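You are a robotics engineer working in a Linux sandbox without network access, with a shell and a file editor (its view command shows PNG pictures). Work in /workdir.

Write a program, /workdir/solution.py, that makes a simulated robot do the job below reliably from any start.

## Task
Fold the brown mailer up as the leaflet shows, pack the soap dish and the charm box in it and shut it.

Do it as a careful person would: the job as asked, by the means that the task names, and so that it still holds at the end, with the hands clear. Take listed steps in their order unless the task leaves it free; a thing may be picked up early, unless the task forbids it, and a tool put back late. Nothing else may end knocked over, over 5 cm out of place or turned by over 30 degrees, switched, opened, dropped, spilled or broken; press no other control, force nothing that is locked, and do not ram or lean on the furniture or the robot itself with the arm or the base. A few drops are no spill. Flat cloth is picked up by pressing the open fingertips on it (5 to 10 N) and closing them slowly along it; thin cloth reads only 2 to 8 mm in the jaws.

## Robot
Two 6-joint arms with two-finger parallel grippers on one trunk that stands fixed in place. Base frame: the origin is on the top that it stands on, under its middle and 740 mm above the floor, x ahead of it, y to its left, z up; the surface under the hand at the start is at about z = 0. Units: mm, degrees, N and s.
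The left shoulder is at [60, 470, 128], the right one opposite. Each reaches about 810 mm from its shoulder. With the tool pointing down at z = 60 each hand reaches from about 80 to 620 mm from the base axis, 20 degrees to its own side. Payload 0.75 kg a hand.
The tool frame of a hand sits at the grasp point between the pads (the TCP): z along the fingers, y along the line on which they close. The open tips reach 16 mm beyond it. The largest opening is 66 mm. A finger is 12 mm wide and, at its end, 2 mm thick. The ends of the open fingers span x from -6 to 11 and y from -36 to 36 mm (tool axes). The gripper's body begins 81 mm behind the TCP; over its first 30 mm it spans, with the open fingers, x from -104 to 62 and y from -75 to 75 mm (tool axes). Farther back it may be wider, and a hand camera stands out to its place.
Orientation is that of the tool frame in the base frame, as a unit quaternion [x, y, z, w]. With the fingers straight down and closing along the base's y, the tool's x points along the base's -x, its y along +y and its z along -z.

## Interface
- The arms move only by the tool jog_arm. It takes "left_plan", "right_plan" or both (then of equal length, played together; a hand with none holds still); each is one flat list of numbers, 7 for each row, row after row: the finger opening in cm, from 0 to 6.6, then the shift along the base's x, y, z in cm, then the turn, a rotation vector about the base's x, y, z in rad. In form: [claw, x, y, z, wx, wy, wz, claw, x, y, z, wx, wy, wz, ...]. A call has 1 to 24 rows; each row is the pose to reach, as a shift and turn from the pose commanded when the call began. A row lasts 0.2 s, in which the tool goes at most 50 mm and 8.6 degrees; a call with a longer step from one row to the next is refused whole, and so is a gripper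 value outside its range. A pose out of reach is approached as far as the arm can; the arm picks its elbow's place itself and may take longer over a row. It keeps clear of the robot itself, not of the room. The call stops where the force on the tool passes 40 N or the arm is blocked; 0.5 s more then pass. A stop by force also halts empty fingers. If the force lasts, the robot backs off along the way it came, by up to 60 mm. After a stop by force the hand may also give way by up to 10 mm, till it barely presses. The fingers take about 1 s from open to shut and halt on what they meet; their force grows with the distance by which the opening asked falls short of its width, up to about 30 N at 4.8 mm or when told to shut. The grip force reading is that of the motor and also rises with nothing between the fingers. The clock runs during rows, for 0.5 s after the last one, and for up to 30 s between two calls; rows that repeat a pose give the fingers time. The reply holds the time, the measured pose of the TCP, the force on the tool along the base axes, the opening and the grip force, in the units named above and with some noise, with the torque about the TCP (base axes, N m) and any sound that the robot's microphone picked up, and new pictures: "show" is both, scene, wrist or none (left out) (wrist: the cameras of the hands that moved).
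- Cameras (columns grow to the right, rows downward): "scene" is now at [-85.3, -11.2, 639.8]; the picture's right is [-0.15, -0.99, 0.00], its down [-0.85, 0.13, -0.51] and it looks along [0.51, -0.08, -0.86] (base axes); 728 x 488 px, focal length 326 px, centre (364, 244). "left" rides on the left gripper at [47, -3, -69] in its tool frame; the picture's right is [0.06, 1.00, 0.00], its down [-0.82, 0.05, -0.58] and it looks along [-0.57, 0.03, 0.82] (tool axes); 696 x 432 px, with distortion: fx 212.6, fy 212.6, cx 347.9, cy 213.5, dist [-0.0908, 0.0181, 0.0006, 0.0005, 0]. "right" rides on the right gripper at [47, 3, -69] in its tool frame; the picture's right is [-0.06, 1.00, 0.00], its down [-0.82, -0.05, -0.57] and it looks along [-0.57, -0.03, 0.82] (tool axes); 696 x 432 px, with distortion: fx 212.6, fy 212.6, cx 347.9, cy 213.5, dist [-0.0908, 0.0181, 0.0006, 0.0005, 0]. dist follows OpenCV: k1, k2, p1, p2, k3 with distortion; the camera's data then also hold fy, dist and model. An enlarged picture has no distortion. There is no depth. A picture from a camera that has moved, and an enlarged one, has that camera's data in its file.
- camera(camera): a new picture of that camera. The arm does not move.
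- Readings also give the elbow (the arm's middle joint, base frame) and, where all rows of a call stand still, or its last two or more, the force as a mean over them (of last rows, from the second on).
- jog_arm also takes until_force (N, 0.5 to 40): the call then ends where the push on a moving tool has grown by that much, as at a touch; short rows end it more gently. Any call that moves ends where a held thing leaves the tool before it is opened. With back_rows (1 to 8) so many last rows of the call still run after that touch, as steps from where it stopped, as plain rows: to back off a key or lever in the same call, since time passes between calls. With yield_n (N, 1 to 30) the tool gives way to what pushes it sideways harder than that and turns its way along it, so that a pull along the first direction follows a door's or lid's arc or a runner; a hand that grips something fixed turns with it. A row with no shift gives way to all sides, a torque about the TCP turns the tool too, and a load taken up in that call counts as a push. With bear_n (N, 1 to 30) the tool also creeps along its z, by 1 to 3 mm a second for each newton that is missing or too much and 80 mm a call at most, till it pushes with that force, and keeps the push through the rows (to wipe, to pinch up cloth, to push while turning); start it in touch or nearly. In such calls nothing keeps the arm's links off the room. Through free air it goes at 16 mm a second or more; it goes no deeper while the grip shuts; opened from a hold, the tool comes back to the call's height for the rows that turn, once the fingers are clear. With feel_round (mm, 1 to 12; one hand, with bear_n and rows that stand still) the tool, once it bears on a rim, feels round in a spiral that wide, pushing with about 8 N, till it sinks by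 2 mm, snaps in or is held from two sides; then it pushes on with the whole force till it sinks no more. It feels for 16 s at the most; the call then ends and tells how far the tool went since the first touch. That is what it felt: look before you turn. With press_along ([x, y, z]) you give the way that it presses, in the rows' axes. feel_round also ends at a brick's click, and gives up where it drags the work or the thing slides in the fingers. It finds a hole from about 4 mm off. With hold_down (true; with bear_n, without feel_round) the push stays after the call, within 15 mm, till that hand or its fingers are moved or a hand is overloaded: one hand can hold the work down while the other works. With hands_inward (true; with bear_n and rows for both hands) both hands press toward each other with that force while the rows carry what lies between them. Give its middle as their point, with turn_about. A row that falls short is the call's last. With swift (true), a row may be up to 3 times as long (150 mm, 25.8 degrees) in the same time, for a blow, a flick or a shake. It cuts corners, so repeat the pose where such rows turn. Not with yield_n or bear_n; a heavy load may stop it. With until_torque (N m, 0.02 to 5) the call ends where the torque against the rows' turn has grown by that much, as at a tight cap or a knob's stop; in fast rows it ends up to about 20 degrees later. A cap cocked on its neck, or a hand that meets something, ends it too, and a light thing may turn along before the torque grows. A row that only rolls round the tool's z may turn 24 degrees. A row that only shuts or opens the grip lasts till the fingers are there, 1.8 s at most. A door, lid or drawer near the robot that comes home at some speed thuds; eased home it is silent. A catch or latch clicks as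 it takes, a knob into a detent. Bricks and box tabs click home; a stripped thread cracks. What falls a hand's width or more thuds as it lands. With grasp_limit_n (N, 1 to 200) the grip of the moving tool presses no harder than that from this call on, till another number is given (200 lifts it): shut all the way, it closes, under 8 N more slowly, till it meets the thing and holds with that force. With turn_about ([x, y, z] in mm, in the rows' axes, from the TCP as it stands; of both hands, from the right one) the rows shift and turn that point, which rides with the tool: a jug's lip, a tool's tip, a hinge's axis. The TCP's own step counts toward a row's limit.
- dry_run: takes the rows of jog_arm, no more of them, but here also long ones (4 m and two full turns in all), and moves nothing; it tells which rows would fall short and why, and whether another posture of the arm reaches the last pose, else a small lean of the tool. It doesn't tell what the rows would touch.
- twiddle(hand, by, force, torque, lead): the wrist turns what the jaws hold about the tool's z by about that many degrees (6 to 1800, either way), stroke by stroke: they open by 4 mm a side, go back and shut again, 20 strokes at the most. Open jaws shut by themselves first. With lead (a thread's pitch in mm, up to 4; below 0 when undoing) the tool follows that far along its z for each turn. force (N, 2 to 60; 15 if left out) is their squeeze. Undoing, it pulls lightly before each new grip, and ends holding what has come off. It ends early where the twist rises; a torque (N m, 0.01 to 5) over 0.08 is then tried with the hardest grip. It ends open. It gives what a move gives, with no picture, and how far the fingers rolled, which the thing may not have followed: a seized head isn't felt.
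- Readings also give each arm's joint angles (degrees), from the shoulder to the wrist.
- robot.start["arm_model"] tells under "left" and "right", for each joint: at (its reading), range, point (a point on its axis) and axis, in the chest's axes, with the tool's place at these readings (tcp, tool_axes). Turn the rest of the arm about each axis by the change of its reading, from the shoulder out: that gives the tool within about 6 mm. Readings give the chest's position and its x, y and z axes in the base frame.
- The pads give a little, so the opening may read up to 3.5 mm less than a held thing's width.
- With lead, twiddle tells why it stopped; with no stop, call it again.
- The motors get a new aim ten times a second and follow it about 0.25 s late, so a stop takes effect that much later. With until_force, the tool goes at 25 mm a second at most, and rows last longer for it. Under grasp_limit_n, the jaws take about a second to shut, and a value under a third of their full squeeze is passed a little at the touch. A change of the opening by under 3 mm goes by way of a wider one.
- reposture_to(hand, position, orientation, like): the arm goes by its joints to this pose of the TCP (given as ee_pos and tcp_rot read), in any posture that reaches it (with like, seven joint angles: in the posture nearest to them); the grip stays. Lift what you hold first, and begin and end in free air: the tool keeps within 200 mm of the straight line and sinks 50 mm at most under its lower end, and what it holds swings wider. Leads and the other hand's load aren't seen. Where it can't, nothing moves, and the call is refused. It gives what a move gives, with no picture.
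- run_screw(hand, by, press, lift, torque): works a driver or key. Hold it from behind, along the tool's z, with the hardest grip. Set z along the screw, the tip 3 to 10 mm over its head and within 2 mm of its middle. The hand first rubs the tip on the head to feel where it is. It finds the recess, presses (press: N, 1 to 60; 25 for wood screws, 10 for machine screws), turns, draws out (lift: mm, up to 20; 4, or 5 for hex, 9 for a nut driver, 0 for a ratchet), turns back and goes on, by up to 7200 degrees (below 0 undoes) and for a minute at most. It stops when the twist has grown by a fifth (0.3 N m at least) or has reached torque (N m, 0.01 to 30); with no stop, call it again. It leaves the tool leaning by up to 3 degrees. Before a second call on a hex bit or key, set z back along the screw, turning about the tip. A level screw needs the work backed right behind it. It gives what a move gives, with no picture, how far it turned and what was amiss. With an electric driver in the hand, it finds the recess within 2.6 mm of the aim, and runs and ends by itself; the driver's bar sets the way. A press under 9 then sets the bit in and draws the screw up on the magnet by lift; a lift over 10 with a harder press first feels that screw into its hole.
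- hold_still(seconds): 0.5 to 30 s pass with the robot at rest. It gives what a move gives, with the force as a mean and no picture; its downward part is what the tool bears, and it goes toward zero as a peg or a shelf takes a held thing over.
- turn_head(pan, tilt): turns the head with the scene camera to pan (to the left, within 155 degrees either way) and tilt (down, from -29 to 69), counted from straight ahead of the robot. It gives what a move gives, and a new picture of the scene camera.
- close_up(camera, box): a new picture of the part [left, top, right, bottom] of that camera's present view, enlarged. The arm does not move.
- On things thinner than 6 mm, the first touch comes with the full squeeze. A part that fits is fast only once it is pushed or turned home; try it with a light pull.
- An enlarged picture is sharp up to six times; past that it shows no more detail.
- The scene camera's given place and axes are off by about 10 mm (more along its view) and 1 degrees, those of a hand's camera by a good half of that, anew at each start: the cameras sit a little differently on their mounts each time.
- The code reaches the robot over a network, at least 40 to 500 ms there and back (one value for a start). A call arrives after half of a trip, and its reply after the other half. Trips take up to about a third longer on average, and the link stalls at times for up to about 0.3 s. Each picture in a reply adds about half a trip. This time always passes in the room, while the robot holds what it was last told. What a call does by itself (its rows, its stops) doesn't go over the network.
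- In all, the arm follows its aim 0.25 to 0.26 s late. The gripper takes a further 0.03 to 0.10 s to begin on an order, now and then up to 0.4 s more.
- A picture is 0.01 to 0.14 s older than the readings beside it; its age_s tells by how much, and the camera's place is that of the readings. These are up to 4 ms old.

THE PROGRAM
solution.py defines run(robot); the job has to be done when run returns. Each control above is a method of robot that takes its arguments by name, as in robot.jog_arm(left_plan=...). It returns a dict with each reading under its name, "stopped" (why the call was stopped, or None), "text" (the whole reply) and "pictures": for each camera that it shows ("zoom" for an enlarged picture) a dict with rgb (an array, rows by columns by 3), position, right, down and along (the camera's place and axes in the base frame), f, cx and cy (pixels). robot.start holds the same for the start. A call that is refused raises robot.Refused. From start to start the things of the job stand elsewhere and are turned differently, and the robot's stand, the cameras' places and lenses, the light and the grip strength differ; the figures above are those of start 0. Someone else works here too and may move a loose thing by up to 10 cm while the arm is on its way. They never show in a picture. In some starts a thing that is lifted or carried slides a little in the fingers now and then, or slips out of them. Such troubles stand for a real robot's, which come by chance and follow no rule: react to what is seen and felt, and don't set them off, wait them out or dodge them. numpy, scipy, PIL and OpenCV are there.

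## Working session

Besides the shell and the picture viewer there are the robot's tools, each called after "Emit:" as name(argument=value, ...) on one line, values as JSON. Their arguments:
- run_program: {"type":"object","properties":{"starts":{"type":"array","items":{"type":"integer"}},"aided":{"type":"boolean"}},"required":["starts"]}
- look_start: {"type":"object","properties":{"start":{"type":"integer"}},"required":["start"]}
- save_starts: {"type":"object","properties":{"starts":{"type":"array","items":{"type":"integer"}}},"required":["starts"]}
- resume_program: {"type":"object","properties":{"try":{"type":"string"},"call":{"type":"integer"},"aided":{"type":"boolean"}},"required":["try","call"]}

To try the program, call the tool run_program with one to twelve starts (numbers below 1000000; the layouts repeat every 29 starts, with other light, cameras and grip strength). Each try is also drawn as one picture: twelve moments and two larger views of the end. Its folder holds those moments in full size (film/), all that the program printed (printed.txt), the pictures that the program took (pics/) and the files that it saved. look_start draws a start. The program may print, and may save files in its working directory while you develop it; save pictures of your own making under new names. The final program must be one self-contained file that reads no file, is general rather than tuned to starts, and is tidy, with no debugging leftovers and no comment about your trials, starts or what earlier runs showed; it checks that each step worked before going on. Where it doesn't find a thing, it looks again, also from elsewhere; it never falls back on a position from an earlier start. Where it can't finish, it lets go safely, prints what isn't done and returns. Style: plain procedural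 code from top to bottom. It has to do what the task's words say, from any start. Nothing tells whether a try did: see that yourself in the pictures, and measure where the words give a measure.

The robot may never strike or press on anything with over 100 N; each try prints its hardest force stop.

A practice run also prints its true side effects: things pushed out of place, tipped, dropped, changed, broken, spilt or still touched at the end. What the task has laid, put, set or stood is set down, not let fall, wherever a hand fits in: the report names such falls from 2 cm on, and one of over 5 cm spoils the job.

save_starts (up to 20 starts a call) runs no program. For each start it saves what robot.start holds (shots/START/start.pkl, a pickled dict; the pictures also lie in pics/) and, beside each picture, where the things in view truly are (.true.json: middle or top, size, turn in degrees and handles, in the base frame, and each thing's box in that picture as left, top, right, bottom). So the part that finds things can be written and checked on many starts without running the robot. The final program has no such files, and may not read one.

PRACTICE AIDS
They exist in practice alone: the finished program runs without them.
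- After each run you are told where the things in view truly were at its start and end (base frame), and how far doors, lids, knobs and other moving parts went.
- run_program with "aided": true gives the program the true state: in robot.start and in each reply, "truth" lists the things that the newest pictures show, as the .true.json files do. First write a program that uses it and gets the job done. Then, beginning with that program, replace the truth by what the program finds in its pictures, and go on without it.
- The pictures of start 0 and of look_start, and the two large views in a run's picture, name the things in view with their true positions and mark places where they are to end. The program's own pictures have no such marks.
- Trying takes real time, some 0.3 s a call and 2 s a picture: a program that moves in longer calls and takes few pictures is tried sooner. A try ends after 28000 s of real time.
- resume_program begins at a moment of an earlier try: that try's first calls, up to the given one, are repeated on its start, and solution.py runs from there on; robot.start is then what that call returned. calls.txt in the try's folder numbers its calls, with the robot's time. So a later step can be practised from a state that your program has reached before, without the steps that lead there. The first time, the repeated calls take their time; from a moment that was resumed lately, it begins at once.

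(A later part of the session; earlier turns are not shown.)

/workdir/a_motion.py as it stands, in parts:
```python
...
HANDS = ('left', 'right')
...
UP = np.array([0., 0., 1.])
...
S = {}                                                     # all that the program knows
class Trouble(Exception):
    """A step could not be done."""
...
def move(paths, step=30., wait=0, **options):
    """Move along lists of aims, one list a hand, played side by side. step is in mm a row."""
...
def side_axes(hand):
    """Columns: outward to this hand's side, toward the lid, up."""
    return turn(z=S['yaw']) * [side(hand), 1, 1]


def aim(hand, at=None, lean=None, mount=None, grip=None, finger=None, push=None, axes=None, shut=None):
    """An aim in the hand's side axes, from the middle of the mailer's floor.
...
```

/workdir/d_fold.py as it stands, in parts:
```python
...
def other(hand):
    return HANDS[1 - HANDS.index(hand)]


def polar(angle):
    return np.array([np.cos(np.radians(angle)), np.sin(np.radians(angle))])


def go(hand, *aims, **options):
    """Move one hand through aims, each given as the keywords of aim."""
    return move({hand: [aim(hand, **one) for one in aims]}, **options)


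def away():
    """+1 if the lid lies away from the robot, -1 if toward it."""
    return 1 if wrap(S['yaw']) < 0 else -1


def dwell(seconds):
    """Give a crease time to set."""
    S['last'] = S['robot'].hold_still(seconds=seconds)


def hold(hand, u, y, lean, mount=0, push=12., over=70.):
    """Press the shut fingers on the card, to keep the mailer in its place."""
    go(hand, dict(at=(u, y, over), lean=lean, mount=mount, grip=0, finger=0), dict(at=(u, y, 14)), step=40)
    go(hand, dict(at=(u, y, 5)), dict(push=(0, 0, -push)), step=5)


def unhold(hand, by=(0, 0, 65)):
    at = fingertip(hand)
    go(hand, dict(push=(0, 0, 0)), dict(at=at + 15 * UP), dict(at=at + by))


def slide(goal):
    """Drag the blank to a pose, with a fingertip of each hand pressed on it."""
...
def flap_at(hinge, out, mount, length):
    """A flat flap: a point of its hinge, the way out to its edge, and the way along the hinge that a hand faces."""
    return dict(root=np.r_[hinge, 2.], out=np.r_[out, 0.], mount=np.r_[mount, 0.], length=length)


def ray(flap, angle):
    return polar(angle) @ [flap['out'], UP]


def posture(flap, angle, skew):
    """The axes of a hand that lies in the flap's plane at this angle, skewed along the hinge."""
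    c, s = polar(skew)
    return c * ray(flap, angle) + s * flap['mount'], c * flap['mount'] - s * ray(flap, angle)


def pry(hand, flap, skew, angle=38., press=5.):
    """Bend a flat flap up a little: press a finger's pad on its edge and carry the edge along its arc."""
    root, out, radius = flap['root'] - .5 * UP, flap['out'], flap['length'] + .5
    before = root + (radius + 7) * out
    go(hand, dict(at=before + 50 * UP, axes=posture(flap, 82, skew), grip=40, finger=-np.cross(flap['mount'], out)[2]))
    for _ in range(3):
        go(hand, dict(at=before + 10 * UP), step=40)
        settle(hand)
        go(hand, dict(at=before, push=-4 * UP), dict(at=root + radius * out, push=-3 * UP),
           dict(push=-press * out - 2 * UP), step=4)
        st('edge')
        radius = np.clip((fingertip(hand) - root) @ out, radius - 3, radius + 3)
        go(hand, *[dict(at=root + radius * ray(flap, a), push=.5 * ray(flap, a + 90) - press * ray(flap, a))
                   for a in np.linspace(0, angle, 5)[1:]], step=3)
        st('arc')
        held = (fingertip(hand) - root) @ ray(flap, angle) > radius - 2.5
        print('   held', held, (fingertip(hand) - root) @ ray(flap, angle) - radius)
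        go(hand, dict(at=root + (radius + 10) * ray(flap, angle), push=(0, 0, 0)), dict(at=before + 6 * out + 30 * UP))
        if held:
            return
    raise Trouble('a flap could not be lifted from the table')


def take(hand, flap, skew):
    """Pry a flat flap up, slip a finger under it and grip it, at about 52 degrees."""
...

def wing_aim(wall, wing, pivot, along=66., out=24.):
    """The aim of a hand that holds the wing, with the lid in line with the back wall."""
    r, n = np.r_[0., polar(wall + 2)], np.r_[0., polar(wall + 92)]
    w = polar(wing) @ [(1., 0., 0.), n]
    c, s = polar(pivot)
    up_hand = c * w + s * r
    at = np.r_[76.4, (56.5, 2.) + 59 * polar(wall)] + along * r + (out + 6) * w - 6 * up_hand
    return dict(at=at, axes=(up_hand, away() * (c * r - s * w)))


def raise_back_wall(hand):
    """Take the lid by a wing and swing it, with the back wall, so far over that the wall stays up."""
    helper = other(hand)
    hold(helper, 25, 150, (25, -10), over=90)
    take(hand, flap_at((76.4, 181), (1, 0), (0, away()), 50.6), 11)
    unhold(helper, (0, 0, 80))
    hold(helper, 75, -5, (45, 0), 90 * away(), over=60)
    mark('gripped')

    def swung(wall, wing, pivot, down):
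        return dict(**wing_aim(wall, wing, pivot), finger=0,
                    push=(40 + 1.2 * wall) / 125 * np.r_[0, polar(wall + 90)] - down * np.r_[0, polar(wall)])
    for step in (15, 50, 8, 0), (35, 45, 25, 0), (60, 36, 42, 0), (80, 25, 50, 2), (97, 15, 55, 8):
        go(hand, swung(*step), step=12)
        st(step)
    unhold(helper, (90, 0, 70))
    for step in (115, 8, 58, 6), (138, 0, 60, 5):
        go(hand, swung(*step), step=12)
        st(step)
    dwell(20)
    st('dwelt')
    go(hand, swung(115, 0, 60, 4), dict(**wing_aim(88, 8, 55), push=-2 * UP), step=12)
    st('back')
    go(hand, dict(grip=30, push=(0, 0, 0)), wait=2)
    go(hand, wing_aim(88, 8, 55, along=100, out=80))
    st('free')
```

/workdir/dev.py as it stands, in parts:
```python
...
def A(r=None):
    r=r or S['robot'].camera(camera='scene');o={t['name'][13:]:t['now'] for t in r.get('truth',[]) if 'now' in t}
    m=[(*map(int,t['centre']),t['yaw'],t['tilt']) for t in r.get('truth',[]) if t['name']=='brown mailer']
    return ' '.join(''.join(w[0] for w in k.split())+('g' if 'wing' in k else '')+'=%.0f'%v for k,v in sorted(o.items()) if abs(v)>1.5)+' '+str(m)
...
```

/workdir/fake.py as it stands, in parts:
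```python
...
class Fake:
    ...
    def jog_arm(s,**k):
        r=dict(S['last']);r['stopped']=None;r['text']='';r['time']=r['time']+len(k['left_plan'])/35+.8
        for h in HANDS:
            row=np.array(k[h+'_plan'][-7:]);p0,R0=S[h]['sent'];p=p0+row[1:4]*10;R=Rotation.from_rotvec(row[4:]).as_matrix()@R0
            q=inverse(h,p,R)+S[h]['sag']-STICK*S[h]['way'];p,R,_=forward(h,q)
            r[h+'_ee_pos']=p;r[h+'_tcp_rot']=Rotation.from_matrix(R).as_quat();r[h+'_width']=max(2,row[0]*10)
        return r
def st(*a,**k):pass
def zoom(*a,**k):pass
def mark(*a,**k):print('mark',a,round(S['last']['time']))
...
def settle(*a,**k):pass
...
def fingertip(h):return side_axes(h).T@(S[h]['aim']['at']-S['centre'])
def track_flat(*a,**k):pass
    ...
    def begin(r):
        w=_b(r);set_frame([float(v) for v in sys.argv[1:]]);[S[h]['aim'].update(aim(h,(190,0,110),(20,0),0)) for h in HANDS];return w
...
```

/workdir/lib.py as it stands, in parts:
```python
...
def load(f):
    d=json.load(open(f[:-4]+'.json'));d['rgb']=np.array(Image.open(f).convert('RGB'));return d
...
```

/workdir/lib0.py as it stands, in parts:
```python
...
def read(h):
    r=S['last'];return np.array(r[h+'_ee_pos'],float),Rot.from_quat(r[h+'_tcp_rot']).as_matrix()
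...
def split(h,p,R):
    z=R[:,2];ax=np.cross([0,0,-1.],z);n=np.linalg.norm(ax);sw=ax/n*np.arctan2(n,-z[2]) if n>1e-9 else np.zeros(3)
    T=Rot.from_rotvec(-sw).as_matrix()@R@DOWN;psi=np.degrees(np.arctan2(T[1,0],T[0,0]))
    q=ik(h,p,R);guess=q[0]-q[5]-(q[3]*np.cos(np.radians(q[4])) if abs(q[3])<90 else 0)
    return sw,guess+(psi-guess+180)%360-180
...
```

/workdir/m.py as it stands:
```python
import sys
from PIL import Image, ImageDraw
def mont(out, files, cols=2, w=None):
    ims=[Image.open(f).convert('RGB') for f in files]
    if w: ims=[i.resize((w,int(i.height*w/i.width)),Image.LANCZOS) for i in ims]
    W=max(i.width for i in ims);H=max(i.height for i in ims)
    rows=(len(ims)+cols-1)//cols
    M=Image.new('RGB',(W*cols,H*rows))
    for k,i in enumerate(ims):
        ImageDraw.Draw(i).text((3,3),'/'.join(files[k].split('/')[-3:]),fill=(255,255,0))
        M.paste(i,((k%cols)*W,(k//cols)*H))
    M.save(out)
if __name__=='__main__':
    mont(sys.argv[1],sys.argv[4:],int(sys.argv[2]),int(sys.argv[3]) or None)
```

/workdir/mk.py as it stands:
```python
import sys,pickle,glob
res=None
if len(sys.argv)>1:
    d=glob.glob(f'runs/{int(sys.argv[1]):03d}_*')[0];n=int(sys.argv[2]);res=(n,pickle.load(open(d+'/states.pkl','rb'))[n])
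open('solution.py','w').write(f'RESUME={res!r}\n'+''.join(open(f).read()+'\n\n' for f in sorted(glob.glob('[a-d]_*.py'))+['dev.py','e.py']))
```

Emit:
resume_program(try="046_start16", call=28, aided=true)

```text
start 16: the program ran to its end; ended at 192 s after 67 calls; force stops 1, the hardest at 44 N; side effects: none; picture: runs/052_start16/film.png
truly, at the start (base frame, mm): brown mailer middle [215.0, -18.0, 2.0], turned 88.0 degrees; soap dish middle [146.0, 312.0, 9.0], turned -58.0 degrees; brown mailer inside top [211.0, -18.0, 3.0], turned 88.0 degrees; charm box middle [223.0, -353.0, 9.0], turned 34.0 degrees; brown mailer right front ear middle [303.0, 89.0, 2.0], turned to -0.0 degrees (shut 90.0, open 0.0); brown mailer right outer wall middle [219.0, 100.0, 2.0], turned to -0.0 degrees (shut 90.0, open 0.0); brown mailer right wall top middle [219.0, 132.0, 2.0], turned to 0.0 degrees (shut 90.0, open 0.0); brown mailer right inner wall middle [220.0, 165.0, 2.0], turned to 0.0 degrees (shut 90.0, open 0.0); brown mailer front wall middle [301.0, -21.0, 2.0], turned to 0.0 degrees (shut 90.0, open 0.0); brown mailer left front ear middle [296.0, -131.0, 2.0], turned to -0.0 degrees (shut 90.0, open 0.0); brown mailer right back ear middle [134.0, 94.0, 2.0], turned to 0.0 degrees (shut 90.0, open 0.0); brown mailer left wall top middle [211.0, -169.0, 2.0], turned to 0.0 degrees (shut 90.0, open 0.0); brown mailer left outer wall middle [212.0, -136.0, 2.0], turned to -0.0 degrees (shut 90.0, open 0.0); brown mailer left inner wall middle [210.0, -201.0, 2.0], turned to 0.0 degrees (shut 90.0, open 0.0); brown mailer back wall middle [129.0, -16.0, 2.0], turned to -0.0 degrees (shut 90.0, open 0.0); brown mailer left back ear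 middle [127.0, -126.0, 2.0], turned to 0.0 degrees (shut 90.0, open 0.0)
truly, at the end (base frame, mm): brown mailer middle [228.0, 11.0, 2.0], turned 90.0 degrees; soap dish middle [146.0, 312.0, 9.0], turned -58.0 degrees; brown mailer inside top [224.0, 11.0, 3.0], turned 90.0 degrees; charm box middle [223.0, -353.0, 9.0], turned 34.0 degrees; brown mailer left inner wall middle [229.0, -170.0, 13.0], turned to 21.2 degrees (shut 90.0, open 0.0); brown mailer left wall top middle [229.0, -140.0, 2.0], turned to 1.2 degrees (shut 90.0, open 0.0); brown mailer left outer wall middle [229.0, -107.0, 2.0], turned to -0.0 degrees (shut 90.0, open 0.0); brown mailer left front ear middle [313.0, -98.0, 2.0], turned to 0.2 degrees (shut 90.0, open 0.0); brown mailer left back ear middle [144.0, -99.0, 2.0], turned to 0.2 degrees (shut 90.0, open 0.0); brown mailer right inner wall middle [227.0, 194.0, 2.0], turned to 0.8 degrees (shut 90.0, open 0.0); brown mailer right wall top middle [227.0, 162.0, 2.0], turned to 0.4 degrees (shut 90.0, open 0.0); brown mailer right outer wall middle [227.0, 129.0, 2.0], turned to -0.0 degrees (shut 90.0, open 0.0); brown mailer right back ear middle [143.0, 121.0, 2.0], turned to 0.0 degrees (shut 90.0, open 0.0); brown mailer right front ear middle [312.0, 122.0, 2.0], turned to 0.0 degrees (shut 90.0, open 0.0); brown mailer left lid wing middle [57.0, -88.0, 2.0], turned to 0.1 degrees (shut 90.0, open 0.0); brown mailer front wall middle [314.0, 12.0, 2.0], turned to 0.9 degrees (shut 90.0, open 0.0)
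truly, parts that move: brown mailer right front ear turns from 90 (shut) to 0 (open) degrees: -0 at the start, -0 to -0 on the way, 0 at the end; brown mailer right outer wall turns from 90 (shut) to 0 (open) degrees: -0 at the start, -0.2 to 0.3 on the way, -0 at the end; brown mailer right wall top turns from 90 (shut) to 0 (open) degrees: 0 at the start, 0 to 2.3 on the way, 0.4 at the end; brown mailer right inner wall turns from 90 (shut) to 0 (open) degrees: 0 at the start, -0.3 to 10.1 on the way, 0.8 at the end; brown mailer front wall turns from 90 (shut) to 0 (open) degrees: 0 at the start, 0 to 13.9 on the way, 0.9 at the end; brown mailer left front ear turns from 90 (shut) to 0 (open) degrees: -0 at the start, -0 to 0.2 on the way, 0.2 at the end; brown mailer right back ear turns from 90 (shut) to 0 (open) degrees: 0 at the start, 0 to 0 on the way, 0 at the end; brown mailer left wall top turns from 90 (shut) to 0 (open) degrees: 0 at the start, -0.4 to 1.5 on the way, 1.2 at the end
[(229, -1, 2, 90.0, 0)]
  shut l[ 40.7 -49.8   2.3] F[-3 -2 17]w64  [(229, -1, 2, 90.0, 0)]
  up l[ 41.  -50.7   2.5] F[-1  3 15]w40  [(230, -1, 2, 90.0, 0)]
   track [226.6   2.1  90. ] [-1.7  2.3  0.6] 442 479
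  ('edge', 87.5, 4) l[  40.1 -118.6   -0.6] F[-4 -5  3]w66  [(228, 1, 2, 90.0, 0)]
  down l[ 40.4 -49.8   2.3] F[ 0 -2 20]w66  [(228, 1, 2, 90.0, 0)]
  shut l[ 40.1 -50.    1.9] F[-1 -1 19]w65  [(228, 1, 2, 90.0, 0)]
  up l[ 40.2 -49.9   2. ] F[-3 -2 18]w64 fw=14 [(228, 1, 2, 90.0, 0)]
   track [224.6   3.9  90.5] [-2.   1.9  0.5] 439 478
  ('edge', 88.5, 4) l[  42.5 -119.    -0.4] F[-3 -5  3]w66  [(226, 3, 2, 91.0, 0)]
  down l[ 42.2 -50.7   1.8] F[-2 -1 16]w66  [(226, 3, 2, 91.0, 0)]
  shut l[ 42.4 -50.8   2.1] F[-3 -1 16]w64  [(226, 3, 2, 91.0, 0)]
  up l[ 42.2 -53.5   3.4] F[ 1  3 16]w28  [(228, 3, 2, 90.0, 0)]
  rest l[ 44.1 -52.8  74. ] F[3 1 0]w66  [(227, 4, 2, 91.0, 0)]
   track [225.7   4.9  90.5] [ 1.1  1.  -0. ] 435 476
  ('edge', 87.5, 5) l[217.8  -0.1  -1.1] F[11  4 11]w66  [(227, 4, 2, 91.0, 0)]
  down l[150.1  -0.4   1.5] F[-2 -4 17]w66  [(227, 4, 2, 91.0, 0)]
  shut l[151.9   0.3   1.7] F[-1  0 19]w60  [(227, 6, 2, 91.0, 0)]
  up l[152.    0.    1.6] F[ 1  0 21]w60 riw=10 rwt=2 [(227, 6, 2, 91.0, 0)]
   track [225.1   8.2  90.8] [-0.6  3.3  0.3] 436 461
  ('edge', 88.5, 5) l[210.1  -0.5   0.1] F[2 0 0]w66  [(226, 5, 2, 91.0, 0)]
  down l[145.    0.5   1.3] F[-1 -1 16]w66  [(226, 4, 2, 91.0, 0)]
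  shut l[146.2   0.6   1.7] F[-2 -1 16]w62  [(226, 5, 2, 91.0, 0)]
  up l[147.4  -0.2   3.1] F[-2  1 15]w24  [(226, 7, 2, 91.0, 0)]
   track [226.5  -0.3  90.2] [ 1.4 -8.5 -0.6] 426 457
  ('edge', 87.5, 5) r[218.6   1.8  -0.8] F[12  5 17]w66  [(228, -1, 2, 90.0, 0)]
  down r[152.5   2.1   1.6] F[ 0 -1 21]w65  [(228, -1, 2, 90.0, 0)]
  shut r[153.9   2.4   1.8] F[ 1  1 24]w58  [(228, -3, 2, 90.0, 0)]
  up r[154.1   2.5   1.6] F[ 1  1 23]w58 liw=11 [(228, -3, 2, 90.0, 0)]
   track [225.6  -2.5  89.8] [-0.8 -2.2 -0.4] 436 469
  ('edge', 88.5, 5) r[217.7  -0.3  -0.9] F[11  4 11]w66  [(227, -4, 2, 90.0, 0)]
  down r[150.6   0.    2. ] F[ 0 -2 18]w66  [(227, -4, 2, 90.0, 0)]
  shut r[152.3   0.4   1.8] F[-2 -1 17]w60  [(226, -5, 2, 90.0, 0)]
  up r[151.1  -0.1   2.5] F[14  6 33]w57 liw=50 [(227, -4, 2, 90.0, 0)]
   | stopped in row 2 (right hand): the force on the tool passed its limit at 44 N (the readings are from after the stop); the commanded pose is now the measured one
  rest r[153.   -0.7  71.7] F[-2 -1  0]w66 liw=21 [(228, 11, 2, 90.0, 0)]
```

```bash
cd /workdir; python3 - <<'E'
s=open('d_fold.py').read()
a=s.index('def pry(');b=s.index('def wing_aim(')
s=s[:a]+'''def pry(hand, flap, angle=50., tilt=87.):
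    """Bend a flat flap up: stand one finger behind its hinge, squeeze its edge with the other and tip the hand over.

    The hand ends upright and open, still standing on that finger. False if the edge got away."""
    opening = min(66., (flap['length'] + 10.) / 1.03)
    foot = flap['root'] + (flap['length'] + 3.5 - 1.03 * opening) * flap['out'] + .5 * UP
    go(hand, dict(at=foot + 50 * UP, axes=posture(flap, tilt, 0), grip=opening,
                  finger=np.cross(flap['mount'], flap['out'])[2]), dict(at=foot + 9 * UP), step=40)
    settle(hand, within=.8)
    go(hand, dict(at=foot), dict(push=-23 * UP), step=4)
    st('down')
    go(hand, dict(at=foot, grip=opening - 3, shut=1), wait=1, grasp_limit_n=6)
    st('shut')
    held = go(hand, dict(axes=posture(flap, tilt + angle, 0)))
    st('up')
    held = held and S['last'][hand + '_width'] > flap['length'] - 10
    go(hand, dict(push=-14 * UP), dict(at=foot, grip=66, shut=0, push=-8 * UP), grasp_limit_n=200)
    go(hand, dict(axes=posture(flap, 90, 0), push=-10 * UP))
    st('upright')
    return held


def stand_up(hand, flap):
    """Pry a flat flap up and close the fingers behind it till it stands, so that it stays about half up."""
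    for tilt in 87., 86.3, 87.7:
        held = pry(hand, flap, tilt=tilt)
        foot = side_axes(hand).T @ (S[hand]['aim']['at'] - S['centre'])
        if held:
            go(hand, *[dict(at=foot, grip=grip, push=-14 * UP) for grip in range(61, 6, -6)])
            st('stood')
            go(hand, *[dict(at=foot, grip=grip, push=-8 * UP) for grip in range(15, 56, 8)])
        unhold(hand)
        st('left')
        track_flat(lambda x, y: y > -55)
        if held:
            return
    raise Trouble('a flap could not be lifted from the table')


def raise_front_wall(hand):
    """Take the front wall and bend it so far over that it stays up."""
    wall = flap_at((40, -56.5), (0, -1), (-1, 0), 59.5)

    def swung(angle, reach=33., down=0.):
        return dict(at=wall['root'] + reach * ray(wall, angle), axes=posture(wall, angle, -10), finger=0,
                    push=-down * UP)
    stand_up(hand, wall)
    go(hand, dict(**swung(52, 85), grip=44), swung(52))
    go(hand, dict(grip=0), wait=2)
    st('gripped')
    mark('front gripped')
    go(hand, *[swung(angle, down=3) for angle in (65, 80, 95, 110, 125, 140)], step=8)
    st('over')
    dwell(20)
    st('dwelt')
    go(hand, *[swung(angle, down=2) for angle in (120, 105, 90)], dict(grip=36, push=(0, 0, 0)), step=8)
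    st('open')
    go(hand, swung(90, 90))


def take_wing(hand):
    """Pry a wing of the lid up, slip a finger under it and grip it, while the other hand holds the lid down."""
    wing = flap_at((76.4, 181), (1, 0), (0, away()), 50.6)
    root, out, length = wing['root'], wing['out'], wing['length']
    for tilt in 87., 86.3, 87.7:
        held = pry(hand, wing, 40, tilt)
        unhold(hand, (40, 0, 65))
        track_flat(lambda x, y: (y > -55) & (y < 115))
        if held:
            break
    hold(other(hand), 25, 150, (25, -10), over=90)
    go(hand, dict(at=root + (length + 13) * out + 40 * UP, axes=posture(wing, 52, 11), grip=30,
                  finger=-np.cross(wing['mount'], out)[2]), dict(at=root + (length + 13) * out + 8 * UP))
    settle(hand)
    st('pried')
    go(hand, dict(at=root + (length + 7) * out + 2 * UP))
    go(hand, *[dict(at=root + length * ray(wing, a) - under * ray(wing, 52), push=-out)
               for a, under in ((16, 12), (24, 13), (34, 16), (43, 21), (50, 26))], step=5)
    go(hand, dict(grip=0, push=(0, 0, 0)), wait=3)
    st('grip')
    if S['last'][hand + '_width'] < 1:
        raise Trouble('a flap could not be gripped')


'''+s[b:]
s=s.replace('''    hold(helper, 25, 150, (25, -10), over=90)
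    take(hand, flap_at((76.4, 181), (1, 0), (0, away()), 50.6), 11)
''','''    take_wing(hand)
''')
open('d_fold.py','w').write(s)
E
cat > e.py <<'E'
def run(robot):
    robot=begin(robot)
    raise_front_wall('left')
    move({h:[aim(h,(190,20,120),(20,0),0,0,0)] for h in HANDS})
    track_flat(lambda x,y:y>-55)
    st('done');mark('front wall')
    slide(np.array([323.,0,90]))
    mark('slid')
    raise_back_wall('left')
    move({h:[aim(h,(220,0,130),(20,0),0,0,0)] for h in HANDS})
    st('done');zoom((0,30,60),300);mark('back wall')
E
sed -i "s/r\[h+'_width'\]=max(2,row\[0\]\*10)/r[h+'_width']=max(2,S[h]['aim']['grip'])/" fake.py
python3 mk.py 46 28; python3 fake.py
```

```text
mark ('front gripped',) 65
mark ('front wall',) 76
mark ('slid',) 84
mark ('gripped',) 124
mark ('back wall',) 153
time 152.80000000000007
```

Emit:
resume_program(try="046_start16", call=28, aided=true)

```text
start 16: the program ran to its end; ended at 247 s after 86 calls; force stops 0; side effects: none; picture: runs/053_start16/film.png
truly, at the start (base frame, mm): brown mailer middle [215.0, -18.0, 2.0], turned 88.0 degrees; soap dish middle [146.0, 312.0, 9.0], turned -58.0 degrees; brown mailer inside top [211.0, -18.0, 3.0], turned 88.0 degrees; charm box middle [223.0, -353.0, 9.0], turned 34.0 degrees; brown mailer right front ear middle [303.0, 89.0, 2.0], turned to -0.0 degrees (shut 90.0, open 0.0); brown mailer right outer wall middle [219.0, 100.0, 2.0], turned to -0.0 degrees (shut 90.0, open 0.0); brown mailer right wall top middle [219.0, 132.0, 2.0], turned to 0.0 degrees (shut 90.0, open 0.0); brown mailer right inner wall middle [220.0, 165.0, 2.0], turned to 0.0 degrees (shut 90.0, open 0.0); brown mailer front wall middle [301.0, -21.0, 2.0], turned to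 0.0 degrees (shut 90.0, open 0.0); brown mailer left front ear middle [296.0, -131.0, 2.0], turned to -0.0 degrees (shut 90.0, open 0.0); brown mailer right back ear middle [134.0, 94.0, 2.0], turned to 0.0 degrees (shut 90.0, open 0.0); brown mailer left wall top middle [211.0, -169.0, 2.0], turned to 0.0 degrees (shut 90.0, open 0.0); brown mailer left outer wall middle [212.0, -136.0, 2.0], turned to -0.0 degrees (shut 90.0, open 0.0); brown mailer left inner wall middle [210.0, -201.0, 2.0], turned to 0.0 degrees (shut 90.0, open 0.0); brown mailer back wall middle [129.0, -16.0, 2.0], turned to -0.0 degrees (shut 90.0, open 0.0); brown mailer left back ear middle [127.0, -126.0, 2.0], turned to 0.0 degrees (shut 90.0, open 0.0)
truly, at the end (base frame, mm): brown mailer middle [327.0, -12.0, 2.0], turned 97.0 degrees; soap dish middle [146.0, 312.0, 9.0], turned -58.0 degrees; charm box middle [223.0, -353.0, 9.0], turned 34.0 degrees; brown mailer left lid wing middle [262.0, -119.0, 114.0], turned to 0.2 degrees (shut 90.0, open 0.0); brown mailer right inner wall middle [304.0, 170.0, 3.0], turned to -0.1 degrees (shut 90.0, open 0.0); brown mailer left inner wall middle [349.0, -193.0, 2.0], turned to -0.1 degrees (shut 90.0, open 0.0); brown mailer right lid wing middle [243.0, 77.0, 115.0], turned to 16.2 degrees (shut 90.0, open 0.0); brown mailer left wall top middle [345.0, -161.0, 2.0], turned to 0.3 degrees (shut 90.0, open 0.0); brown mailer right wall top middle [308.0, 138.0, 2.0], turned to 1.0 degrees (shut 90.0, open 0.0); brown mailer left back ear middle [278.0, -128.0, 29.0], turned to -1.2 degrees (shut 90.0, open 0.0); brown mailer left outer wall middle [341.0, -129.0, 2.0], turned to 0.1 degrees (shut 90.0, open 0.0); brown mailer right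 outer wall middle [312.0, 105.0, 2.0], turned to 0.6 degrees (shut 90.0, open 0.0); brown mailer right back ear middle [251.0, 90.0, 29.0], turned to -0.8 degrees (shut 90.0, open 0.0); brown mailer right front ear middle [396.0, 108.0, 10.0], turned to 1.2 degrees (shut 90.0, open 0.0); brown mailer left front ear middle [423.0, -110.0, 9.0], turned to 0.2 degrees (shut 90.0, open 0.0); brown mailer lid middle [250.0, -21.0, 114.0], turned to 0.4 degrees (shut 90.0, open 0.0)
truly, parts that move: brown mailer right front ear turns from 90 (shut) to 0 (open) degrees: -0 at the start, -0 to 1.2 on the way, 1.2 at the end; brown mailer right outer wall turns from 90 (shut) to 0 (open) degrees: -0 at the start, -0 to 2.6 on the way, 0.6 at the end; brown mailer right wall top turns from 90 (shut) to 0 (open) degrees: 0 at the start, 0 to 1 on the way, 1 at the end; brown mailer right inner wall turns from 90 (shut) to 0 (open) degrees: 0 at the start, -0.1 to 0 on the way, -0.1 at the end; brown mailer front wall turns from 90 (shut) to 0 (open) degrees: 0 at the start, 0 to 49.2 on the way, 15.6 at the end; brown mailer left front ear turns from 90 (shut) to 0 (open) degrees: -0 at the start, -0 to 0.3 on the way, 0.2 at the end; brown mailer right back ear turns from 90 (shut) to 0 (open) degrees: 0 at the start, -2.9 to 0.6 on the way, -0.8 at the end; brown mailer left wall top turns from 90 (shut) to 0 (open) degrees: 0 at the start, 0 to 0.6 on the way, 0.3 at the end
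 0)]
MARK 68 front wall t 135.3
  down l[116.3   1.7   4.1] F[1 1 8]w0 r[115.7   2.9   3.8] F[ 5  2 14]w0 fw=15 [(217, 0, 2, 90.0, 0)]
  slid l[117.6  -3.6   4.1] F[1 4 5]w0 r[113.7   3.3   4.6] F[1 4 9]w0 fw=16 [(313, 2, 2, 93.0, 0)]
   track [312.1   2.3  93.1] [-10.9   2.3   3.1] 526 584
  down l[117.8   0.5   4. ] F[ 1 -1  6]w0 r[116.5   1.1   4.3] F[ 6  2 16]w0 fw=16 [(313, 2, 2, 93.0, 0)]
  slid l[117.   -2.1   4.2] F[3 4 5]w0 r[115.2   1.    4.4] F[ 0  3 10]w0 fw=16 [(322, 1, 2, 91.0, 0)]
   track [321.4   1.3  90.9] [-1.6  1.3  0.9] 509 557
MARK 78 slid t 151.4
  down l[ 70.9 179.3   2.1] F[-9 -1 18]w58  [(323, 0, 2, 91.0, 0)]
  shut l[ 72.1 179.1   1.9] F[ 0  0 20]w55  [(323, 1, 2, 91.0, 0)]
  up l[ 69.5 178.3   3.1] F[15  1 31]w52 rlwg=43 [(323, -1, 2, 91.0, 0)]
  upright l[ 70.8 178.6   2.3] F[-4 -1  6]w66  [(326, -11, 2, 93.0, 0)]
   track [325.2  -9.3  92.2] [  3.8 -10.6   1.4] 123 144
  pried l[140.4 181.7   9.8] F[-1  1  2]w30 r[ 27.  152.6   4.2] F[ 3  1 20]w0 rlwg=8 [(326, -11, 2, 93.0, 0)]
  grip l[ 91.7 182.2  19.4] F[-3  0  3]w2 r[ 27.  152.5   4.2] F[ 3  1 20]w0 rlwg=51 [(326, -11, 2, 93.0, 0)]
MARK 98 gripped t 196.0
  (15, 50, 8, 0) l[ 93.  174.1  50.3] F[-5 -1 -3]w2 r[76.1 -5.6  3.8] F[ 0  2 18]w0 bw=6 fw=16 lbe=4 low=5 l=4 rlwg=45 [(328, -10, 8, 92.0, 5)]
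  (35, 45, 25, 0) l[ 92.3 155.4  85.8] F[-1  2 -2]w2 r[75.8 -6.   4.1] F[ 0  3 20]w0 bw=19 fw=16 lbe=5 low=7 l=11 rlwg=40 [(329, -10, 11, 91.0, 6)]
  (60, 36, 42, 0) l[ 95.5 112.2 113.4] F[7 5 2]w2 r[76.2 -6.3  3.5] F[ 1  2 18]w0 bw=45 fw=16 low=3 l=14 rlwg=36 [(329, -10, 6, 92.0, 3)]
  (80, 25, 50, 2) l[100.7  65.7 120.7] F[7 4 4]w2 r[77.1 -7.2  2.8] F[ 1  2 18]w0 bw=75 fw=16 l=7 rlwg=27 [(329, -11, 2, 93.0, 0)]
  (97, 15, 55, 8) l[103.5  33.3 117.4] F[ 6  2 10]w2 r[77.2 -7.3  2.7] F[ 1  2 17]w0 bw=93 fw=16 l=7 rlwg=17 [(329, -11, 2, 93.0, 0)]
  (115, 8, 58, 6) l[ 99.6   2.4 107.4] F[2 0 7]w2 r[168.4  -5.5  68.9] F[ 0 -2 -1]w0 l=8 rlwg=10 [(329, -16, 2, 93.0, 0)]
  (138, 0, 60, 5) l[ 95.5 -23.2  79.1] F[2 3 3]w2 r[168.6  -5.3  68.9] F[-1 -2  0]w0 l=6 [(313, -20, 2, 90.0, 0)]
  dwelt l[ 95.5 -24.3  77.8] F[0 0 4]w2 r[169.5  -4.8  69.9] F[-1 -1 -1]w0 lbe=-3 l=5 rbe=-3 [(313, -20, 2, 91.0, 0)]
  back l[102.3  58.2 119. ] F[-1 -1  2]w2 r[169.5  -4.8  70. ] F[ 0 -1  0]w0 rlwg=16 row=3 [(325, -14, 8, 99.0, 4)]
  free l[155.5  49.8 154.7] F[-2 -1  0]w30 r[169.6  -4.8  70.2] F[ 0  0 -1]w0 rlwg=16 [(327, -12, 2, 97.0, 0)]
  done rlwg=16 [(327, -12, 2, 97.0, 0)]
MARK 114 back wall t 245.7
```

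```bash
cd /workdir; head -14 runs/053_start16/printed.txt | cut -c1-160; python3 - <<'E'
import json,glob
f=sorted(glob.glob('runs/053_start16/pics/*'));print([x.split('/')[-1] for x in f if 'png' in x])
E
python3 m.py v/a.png 2 728 $(ls runs/053_start16/pics/*png | tail -2)
```

```text
  down l[ 40.3 -53.4   2.3] F[ 2  4 26]w65  [(230, -1, 2, 90.0, 0)]
  shut l[ 40.3 -54.2   2.3] F[-2 -1 23]w64  [(230, -1, 2, 90.0, 0)]
  up l[ 40.  -56.1   3.2] F[ 2  4 14]w25  [(232, -1, 2, 89.0, 0)]
  upright l[ 43.1 -57.7   2.1] F[ 5  0 12]w66  [(235, 1, 2, 89.0, 0)]
  left l[ 43.  -58.4  64.6] F[ 0  1 -1]w66  [(235, 1, 2, 89.0, 0)]
   track [233.8   2.1  89.2] [ 5.5  2.2 -0.3] 578 617
  down l[ 40.  -50.6   2.6] F[ 3  2 28]w65  [(235, 1, 2, 89.0, 0)]
  shut l[ 39.9 -55.1   2.1] F[ 0 -1 23]w61  [(236, 1, 2, 89.0, 0)]
  up l[ 40.8 -54.7   3. ] F[ 1  2 17]w29 fw=2 [(235, 1, 2, 90.0, 0)]
  upright l[ 43.5 -54.9   2.2] F[ 3  0 11]w66 fw=2 [(237, 4, 2, 90.0, 0)]
  left l[ 44.1 -53.6  63.4] F[-1  0 -1]w66 fw=2 [(236, 3, 2, 90.0, 0)]
   track [235.1   4.4  89.7] [1.4 2.3 0.5] 622 672
  down l[ 38.8 -52.    1.9] F[ 1  1 26]w66 fw=2 [(236, 3, 2, 90.0, 0)]
  shut l[ 38.6 -52.6   2. ] F[ 0 -1 24]w62 fw=2 [(237, 3, 2, 90.0, 0)]
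['038_scene.png', '050_scene.png', '062_scene.png', '077_scene.png', '087_scene.png', '093_scene.png', '098_scene.png', '110_scene.png', '140_scene.png', '141_zoom.png']
```

View /workdir/v/a.png

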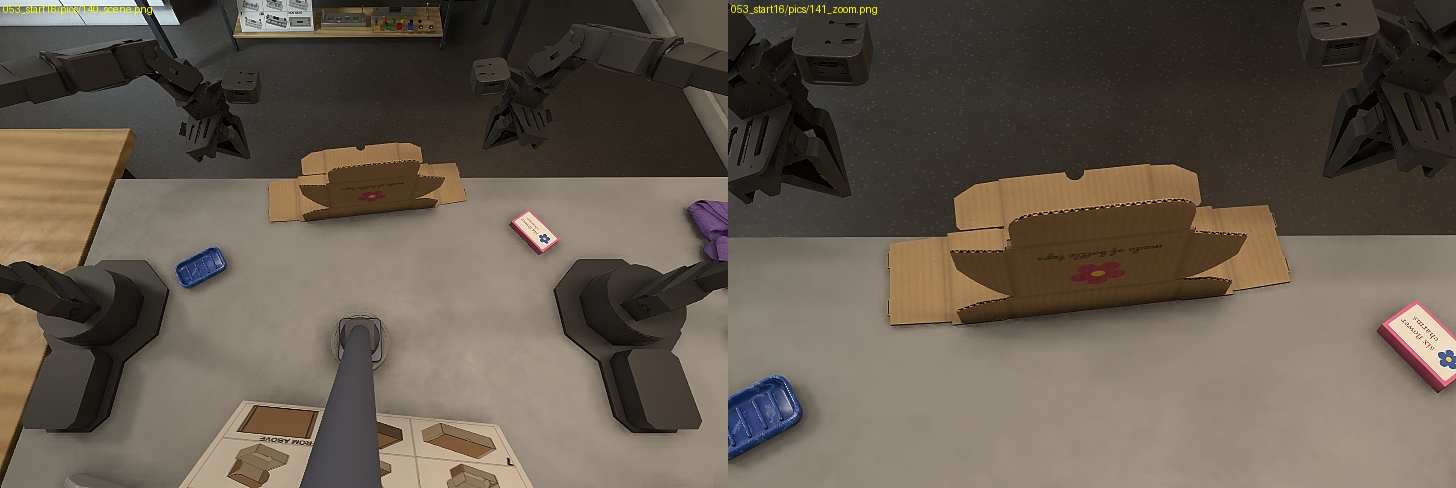

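```bash
cd /workdir; sed -n 15,26p runs/053_start16/printed.txt | cut -c1-160; python3 - <<'E'
import json
print([ (t['name'],t.get('now')) for t in json.load(open('runs/053_start16/pics/140_scene.json')).get('truth',[])][:3])
E
grep -c . runs/053_start16/calls.txt
```

```text
  up l[ 38.8 -56.7   2.5] F[ 1 -1 24]w56 fw=49 [(236, 3, 2, 90.0, 0)]
  upright l[ 40.9 -57.    2.7] F[ 2  0 10]w66 bw=-2 fw=10 [(231, 2, 8, 92.0, 6)]
  stood l[ 40.9 -59.6   2.4] F[-5 -5 10]w7 bw=-2 fw=6 [(231, 1, 8, 92.0, 6)]
  left l[ 37.7 -46.5  62.4] F[ 1  0 -2]w55 fw=15 [(227, 2, 2, 88.0, 0)]
   track [225.8   3.2  88.4] [-9.3 -1.1 -1.3] 611 668
  gripped l[ 40.6 -79.2  22.3] F[ 1  0 -1]w0 fw=15 [(217, -1, 2, 90.0, 0)]
MARK 62 front gripped t 103.5
  over l[ 40.  -28.1  18.7] F[-1 -1  1]w0 fw=15 [(217, -1, 2, 90.0, 0)]
  dwelt l[ 42.2 -28.1  15.9] F[1 0 1]w0 fw=15 [(217, -1, 2, 90.0, 0)]
  open l[ 39.4 -57.8  35.7] F[2 1 0]w36 fw=15 [(217, -1, 2, 90.0, 0)]
   track [216.3   0.2  89.7] [-9.5 -3.   1.3] 609 660
  done  [(217, -1, 2, 90.0, 0)]
[]
114
```

```bash
cd /workdir; python3 - <<'E'
s=open('d_fold.py').read()
a=s.index('def pry(');b=s.index('def take_wing(')
s=s[:a]+'''def pry(hand, flap, angle, tilt):
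    """Bend a flat flap up: stand one finger behind its hinge, squeeze its edge with the other and tip the hand over.

    False if the edge got away."""
    edge, out = flap['root'] + flap['length'] * flap['out'] + .5 * UP, flap['out']
    foot = edge + (3. - 68.) * out
    go(hand, dict(at=foot + 50 * UP, axes=posture(flap, tilt, 0), grip=66, finger=np.cross(flap['mount'], out)[2]),
       dict(at=foot + 9 * UP), step=40)
    settle(hand, within=.8)
    go(hand, dict(at=foot), dict(push=-23 * UP), step=4)
    st('down')
    span = (edge - fingertip(hand)) @ out / 1.03
    go(hand, dict(at=edge - 1.03 * span * out, grip=min(span - 2.5, 62.5)), wait=1)
    st('near')
    foot = fingertip(hand) * [1, 1, 0] + 2.5 * UP
    go(hand, dict(at=foot, shut=1), grasp_limit_n=5)
    st('shut')
    held = go(hand, dict(at=foot + 1.5 * UP, axes=posture(flap, tilt + angle, 0), grip=span - 4, push=-20 * UP))
    st('up')
    return held and S['last'][hand + '_width'] > span - 18


def let_go(hand, flap):
    """Take the hand off a flap that it has pried up."""
    at = fingertip(hand)
    go(hand, dict(at=at, push=-8 * UP), dict(at=at + 3 * UP, grip=66, shut=0, push=(0, 0, 0)), dict(at=at + 45 * UP),
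       dict(at=at + 65 * UP + 30 * flap['out'], axes=posture(flap, 90, 0)), grasp_limit_n=200)


def raise_front_wall(hand):
    """Pry the front wall up by its notch, and with a finger behind it bend it so far over that it stays up."""
    wall = flap_at((0, -56.5), (0, -1), (-1, 0), 49.7)
    for tilt in 87.3, 86.6, 88.:
        if pry(hand, wall, 40, tilt):
            break
        let_go(hand, wall)
        track_flat()
    else:
        raise Trouble('the front wall could not be lifted from the table')
    foot = fingertip(hand) * [1, 1, 0] + 2.5 * UP
    behind = foot[1] + 56.5
    go(hand, dict(at=foot, grip=66, shut=0, push=-16 * UP), dict(axes=posture(wall, 90, 0)), grasp_limit_n=200)
    st('upright')
    go(hand, *[dict(at=foot, grip=grip) for grip in np.linspace(60, behind + 2, 8)])
    st('stood')
    go(hand, *[dict(at=foot, axes=posture(wall, a, 0), grip=behind * polar(a)[1] + 1.5) for a in (110, 125, 140)])
    st('over')
    dwell(20)
    st('dwelt')
    go(hand, dict(at=foot, axes=posture(wall, 95, 0), grip=behind + 14, push=-8 * UP))
    st('back')
    unhold(hand, (0, 0, 80))


'''+s[b:]
s=s.replace('''        unhold(hand, (40, 0, 65))
        track_flat(lambda x, y: (y > -55) & (y < 115))''','''        let_go(hand, wing)
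        track_flat(lambda x, y: (y > -55) & (y < 115))''')
s=s.replace("pry(hand, wing, 40, tilt)","pry(hand, wing, 33, tilt)").replace("in 87., 86.3, 87.7:","in 87.3, 86.6, 88.:")
open('d_fold.py','w').write(s)
s=open('dev.py').read()
s=s.replace("""    m=[(*map""","""    for t in r.get('truth',[]):
        if t['name']=='brown mailer lid': o['Z']=t['centre'][2]
    m=[(*map""")
open('dev.py','w').write(s)
E
cat > e.py <<'E'
def run(robot):
    robot=begin(robot)
    raise_front_wall('left')
    move({h:[aim(h,(190,20,120),(20,0),0,0,0)] for h in HANDS})
    track_flat(lambda x,y:y>-55)
    st('done');mark('front wall')
E
python3 mk.py 46 28; python3 fake.py
```

```text
mark ('front wall',) 64
time 64.39999999999998
```

Emit:
resume_program(try="046_start16", call=28, aided=true)

```text
start 16: the program ran to its end; ended at 105 s after 24 calls; force stops 1, the hardest at 40 N; side effects: none; picture: runs/054_start16/film.png
truly, at the start (base frame, mm): brown mailer middle [215.0, -18.0, 2.0], turned 88.0 degrees; soap dish middle [146.0, 312.0, 9.0], turned -58.0 degrees; brown mailer inside top [211.0, -18.0, 3.0], turned 88.0 degrees; charm box middle [223.0, -353.0, 9.0], turned 34.0 degrees; brown mailer right front ear middle [303.0, 89.0, 2.0], turned to -0.0 degrees (shut 90.0, open 0.0); brown mailer right outer wall middle [219.0, 100.0, 2.0], turned to -0.0 degrees (shut 90.0, open 0.0); brown mailer right wall top middle [219.0, 132.0, 2.0], turned to 0.0 degrees (shut 90.0, open 0.0); brown mailer right inner wall middle [220.0, 165.0, 2.0], turned to 0.0 degrees (shut 90.0, open 0.0); brown mailer front wall middle [301.0, -21.0, 2.0], turned to 0.0 degrees (shut 90.0, open 0.0); brown mailer left front ear middle [296.0, -131.0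, 2.0], turned to -0.0 degrees (shut 90.0, open 0.0); brown mailer right back ear middle [134.0, 94.0, 2.0], turned to 0.0 degrees (shut 90.0, open 0.0); brown mailer left wall top middle [211.0, -169.0, 2.0], turned to 0.0 degrees (shut 90.0, open 0.0); brown mailer left outer wall middle [212.0, -136.0, 2.0], turned to -0.0 degrees (shut 90.0, open 0.0); brown mailer left inner wall middle [210.0, -201.0, 2.0], turned to 0.0 degrees (shut 90.0, open 0.0); brown mailer back wall middle [129.0, -16.0, 2.0], turned to -0.0 degrees (shut 90.0, open 0.0); brown mailer left back ear middle [127.0, -126.0, 2.0], turned to 0.0 degrees (shut 90.0, open 0.0)
truly, at the end (base frame, mm): brown mailer middle [185.0, 9.0, 2.0], turned 88.0 degrees; soap dish middle [146.0, 312.0, 9.0], turned -58.0 degrees; brown mailer inside top [181.0, 9.0, 3.0], turned 88.0 degrees; charm box middle [223.0, -353.0, 9.0], turned 34.0 degrees; brown mailer right inner wall middle [191.0, 192.0, 2.0], turned to -0.2 degrees (shut 90.0, open 0.0); brown mailer left inner wall middle [179.0, -174.0, 2.0], turned to -0.1 degrees (shut 90.0, open 0.0); brown mailer right wall top middle [190.0, 160.0, 2.0], turned to -0.1 degrees (shut 90.0, open 0.0); brown mailer left wall top middle [180.0, -142.0, 2.0], turned to 0.1 degrees (shut 90.0, open 0.0); brown mailer right outer wall middle [189.0, 127.0, 2.0], turned to 0.4 degrees (shut 90.0, open 0.0); brown mailer left outer wall middle [181.0, -109.0, 2.0], turned to 0.4 degrees (shut 90.0, open 0.0); brown mailer right front ear middle [273.0, 116.0, 6.0], turned to 0.0 degrees (shut 90.0, open 0.0); brown mailer left front ear middle [266.0, -104.0, 6.0], turned to 0.2 degrees (shut 90.0, open 0.0); brown mailer right back ear middle [104.0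, 122.0, 2.0], turned to 0.7 degrees (shut 90.0, open 0.0); brown mailer left back ear middle [97.0, -98.0, 2.0], turned to 0.6 degrees (shut 90.0, open 0.0); brown mailer front wall middle [270.0, 6.0, 6.0], turned to 9.6 degrees (shut 90.0, open 0.0); brown mailer right lid wing middle [17.0, 114.0, 2.0], turned to 0.0 degrees (shut 90.0, open 0.0)
truly, parts that move: brown mailer right front ear turns from 90 (shut) to 0 (open) degrees: -0 at the start, -0 to -0 on the way, 0 at the end; brown mailer right outer wall turns from 90 (shut) to 0 (open) degrees: -0 at the start, -0 to 0.7 on the way, 0.4 at the end; brown mailer right wall top turns from 90 (shut) to 0 (open) degrees: 0 at the start, -0.1 to 0.3 on the way, -0.1 at the end; brown mailer right inner wall turns from 90 (shut) to 0 (open) degrees: 0 at the start, -0.2 to 0 on the way, -0.2 at the end; brown mailer front wall turns from 90 (shut) to 0 (open) degrees: 0 at the start, 0 to 48.7 on the way, 9.6 at the end; brown mailer left front ear turns from 90 (shut) to 0 (open) degrees: -0 at the start, -0 to 0.2 on the way, 0.2 at the end; brown mailer right back ear turns from 90 (shut) to 0 (open) degrees: 0 at the start, 0 to 0.8 on the way, 0.7 at the end; brown mailer left wall top turns from 90 (shut) to 0 (open) degrees: 0 at the start, 0 to 0.6 on the way, 0.1 at the end
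  down l[  0.1 -42.3   2.2] F[ 1  2 26]w66  [(229, -1, 2, 90.0, 0)]
  near l[  0.  -43.7   2.3] F[-2 -1 20]w63  [(231, -1, 2, 90.0, 0)]
  shut l[  0.2 -43.8   2.3] F[ 4  3 20]w63  [(231, -1, 2, 90.0, 0)]
  up l[  1.4 -44.6   3. ] F[-2  1 10]w36 fw=6 [(231, 0, 2, 90.0, 0)]
   track [232.7   1.5  90.2] [4.5 1.6 0.7] 702 776
  down l[  0.3 -41.9   2.6] F[ 4  4 26]w65 fw=6 [(234, 1, 2, 90.0, 0)]
  near l[  0.1 -44.6   2.5] F[-2 -2 19]w63 fw=6 [(235, 1, 2, 90.0, 0)]
  shut l[  0.3 -45.4   2.5] F[ 5  3 22]w62 fw=6 [(235, 1, 2, 90.0, 0)]
  up l[  1.6 -46.8   3.1] F[-3 -2 12]w54 fw=49 [(233, 1, 2, 91.0, 0)]
  upright l[  1.9 -46.3   2.4] F[ 1  0 15]w66 fw=20 [(232, 2, 2, 91.0, 0)]
   | stopped in row 8 (left hand): the force on the tool passed its limit at 40 N (the readings are from after the stop); the commanded pose is now the measured one
  stood l[  2.1 -73.8  23.4] F[1 1 7]w19 fw=45 [(220, 7, 2, 89.0, 0)]
  over l[  0.8 -52.7   7.2] F[ 3 -1 10]w8 fw=3 [(190, 8, 4, 87.0, 3)]
  dwelt l[  0.7 -52.6   7.1] F[ 1 -1 11]w8 fw=2 [(190, 8, 3, 87.0, 2)]
  back l[  1.5 -58.3   3.7] F[ 2  2 14]w25 fw=3 [(186, 8, 4, 88.0, 3)]
   track [229.9  10.8  91.5] [-2.9  9.3  1.2] 63 259
  done l[179.7  10.9 118.3] F[-1  0  1]w0 fw=10 [(185, 9, 2, 88.0, 0)]
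MARK 52 front wall t 104.8
```

```bash
cd /workdir; python3 - <<'E'
s=open('d_fold.py').read()
a=s.index('def pry(');b=s.index('def wing_aim(')
s=s[:a]+'''def pry(hand, flap, angle, flat):
    """Bend a flat flap up: stand one finger behind its hinge, squeeze its edge with the other and tip the hand over."""
    edge, out = flap['root'] + flap['length'] * flap['out'] + .5 * UP, flap['out']
    foot = edge + (3. - 68.) * out
    for tilt in 87.2, 86.6, 87.8, 86., 87.2:
        go(hand, dict(at=foot + 50 * UP, axes=posture(flap, tilt, 0), grip=66, finger=np.cross(flap['mount'], out)[2]),
           dict(at=foot + 9 * UP), step=40)
        settle(hand, within=.8)
        go(hand, dict(at=foot), dict(push=-24 * UP), step=4)
        st('down')
        span = (edge - fingertip(hand)) @ out / 1.03
        go(hand, dict(at=edge - 1.03 * span * out, grip=min(span - 2.5, 62.5)), wait=1)
        at = fingertip(hand) * [1, 1, 0] + 2.5 * UP
        go(hand, dict(at=at, shut=1), grasp_limit_n=8)
        st('shut')
        held = go(hand, dict(at=at + UP, axes=posture(flap, tilt + angle, 0), grip=span - 4, push=-21 * UP), wait=5)
        held = held and S['last'][hand + '_width'] > span - 20
        st('up')
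        at = fingertip(hand)
        go(hand, dict(at=at, push=-8 * UP), dict(at=at + 3 * UP, grip=66, shut=0, push=(0, 0, 0)), dict(at=at + 45 * UP),
           dict(at=at + 65 * UP + 60 * out, axes=posture(flap, 80, 0)), grasp_limit_n=200)
        track_flat(flat)
        if held:
            return
    raise Trouble('a flap could not be lifted from the table')


def scoop(hand, flap, skew):
    """Slip a finger under a flap that has been pried up, and grip it at about 52 degrees."""
    root, out, length = flap['root'], flap['out'], flap['length']
    go(hand, dict(at=root + (length + 13) * out + 40 * UP, axes=posture(flap, 52, skew), grip=30,
                  finger=-np.cross(flap['mount'], out)[2]), dict(at=root + (length + 13) * out + 8 * UP))
    settle(hand)
    st('pried')
    go(hand, dict(at=root + (length + 5) * out + 2 * UP))
    go(hand, *[dict(at=root + length * ray(flap, a) - under * ray(flap, 52), push=-out)
               for a, under in ((15, 13), (24, 14), (34, 16), (43, 21), (50, 26))], step=5)
    go(hand, dict(grip=0, push=(0, 0, 0)), wait=3)
    st('grip')
    if S['last'][hand + '_width'] < 1:
        raise Trouble('a flap could not be gripped')


def raise_front_wall(hand):
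    """Pry the front wall up by its notch, take it, and bend it so far over that it stays up."""
    helper, wall = other(hand), flap_at((45, -56.5), (0, -1), (-1, 0), 59.5)

    def swung(angle, down):
        return dict(at=wall['root'] + 34 * ray(wall, angle), axes=posture(wall, angle, -10), finger=0, push=-down * UP)
    pry(hand, flap_at((0, -56.5), (0, -1), (-1, 0), 49.7), 38, lambda x, y: y > -55)
    hold(helper, 0, -15, (18, 24))
    scoop(hand, wall, -10)
    unhold(helper, (160, 30, 100))
    mark('front gripped')
    go(hand, *[swung(angle, 3) for angle in (65, 80, 95, 110, 125, 140)], step=8)
    st('over')
    dwell(20)
    st('dwelt')
    go(hand, *[swung(angle, 2) for angle in (120, 105, 90)], dict(grip=36, push=(0, 0, 0)), step=8)
    st('open')
    go(hand, dict(at=(45, -58, 90)))


'''+s[b:]
s=s.replace('''    take_wing(hand)
''','''    wing = flap_at((76.4, 181), (1, 0), (0, away()), 50.6)
    pry(hand, wing, 33, lambda x, y: (y > -55) & (y < 115))
    hold(helper, 25, 150, (25, -10), over=90)
    scoop(hand, wing, 11)
''')
s=s.replace("hold(helper, 75, -5, (45, 0), 90 * away(), over=60)","hold(helper, 66, -5, (45, 0), 90 * away(), 14, 80)")
open('d_fold.py','w').write(s)
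E
cat > e.py <<'E'
def run(robot):
    robot=begin(robot)
    raise_front_wall('left')
    move({h:[aim(h,(190,20,120),(20,0),0,0,0)] for h in HANDS})
    track_flat(lambda x,y:y>-55,40)
    st('done');mark('front wall')
    slide(np.array([323.,0,90]))
    mark('slid')
    raise_back_wall('left')
    move({h:[aim(h,(220,0,130),(20,0),0,0,0)] for h in HANDS})
    st('done',1);zoom((0,30,60),300);mark('back wall')
E
python3 mk.py 46 28; python3 fake.py
```

```text
mark ('front gripped',) 71
mark ('front wall',) 82
mark ('slid',) 90
mark ('gripped',) 129
mark ('back wall',) 158
time 158.20000000000016
```

```bash
cd /workdir; sed -i 's/hold(helper, 66, -5,/hold(helper, 70, -5,/' d_fold.py; python3 mk.py 46 28
```

```text
(no output)
```

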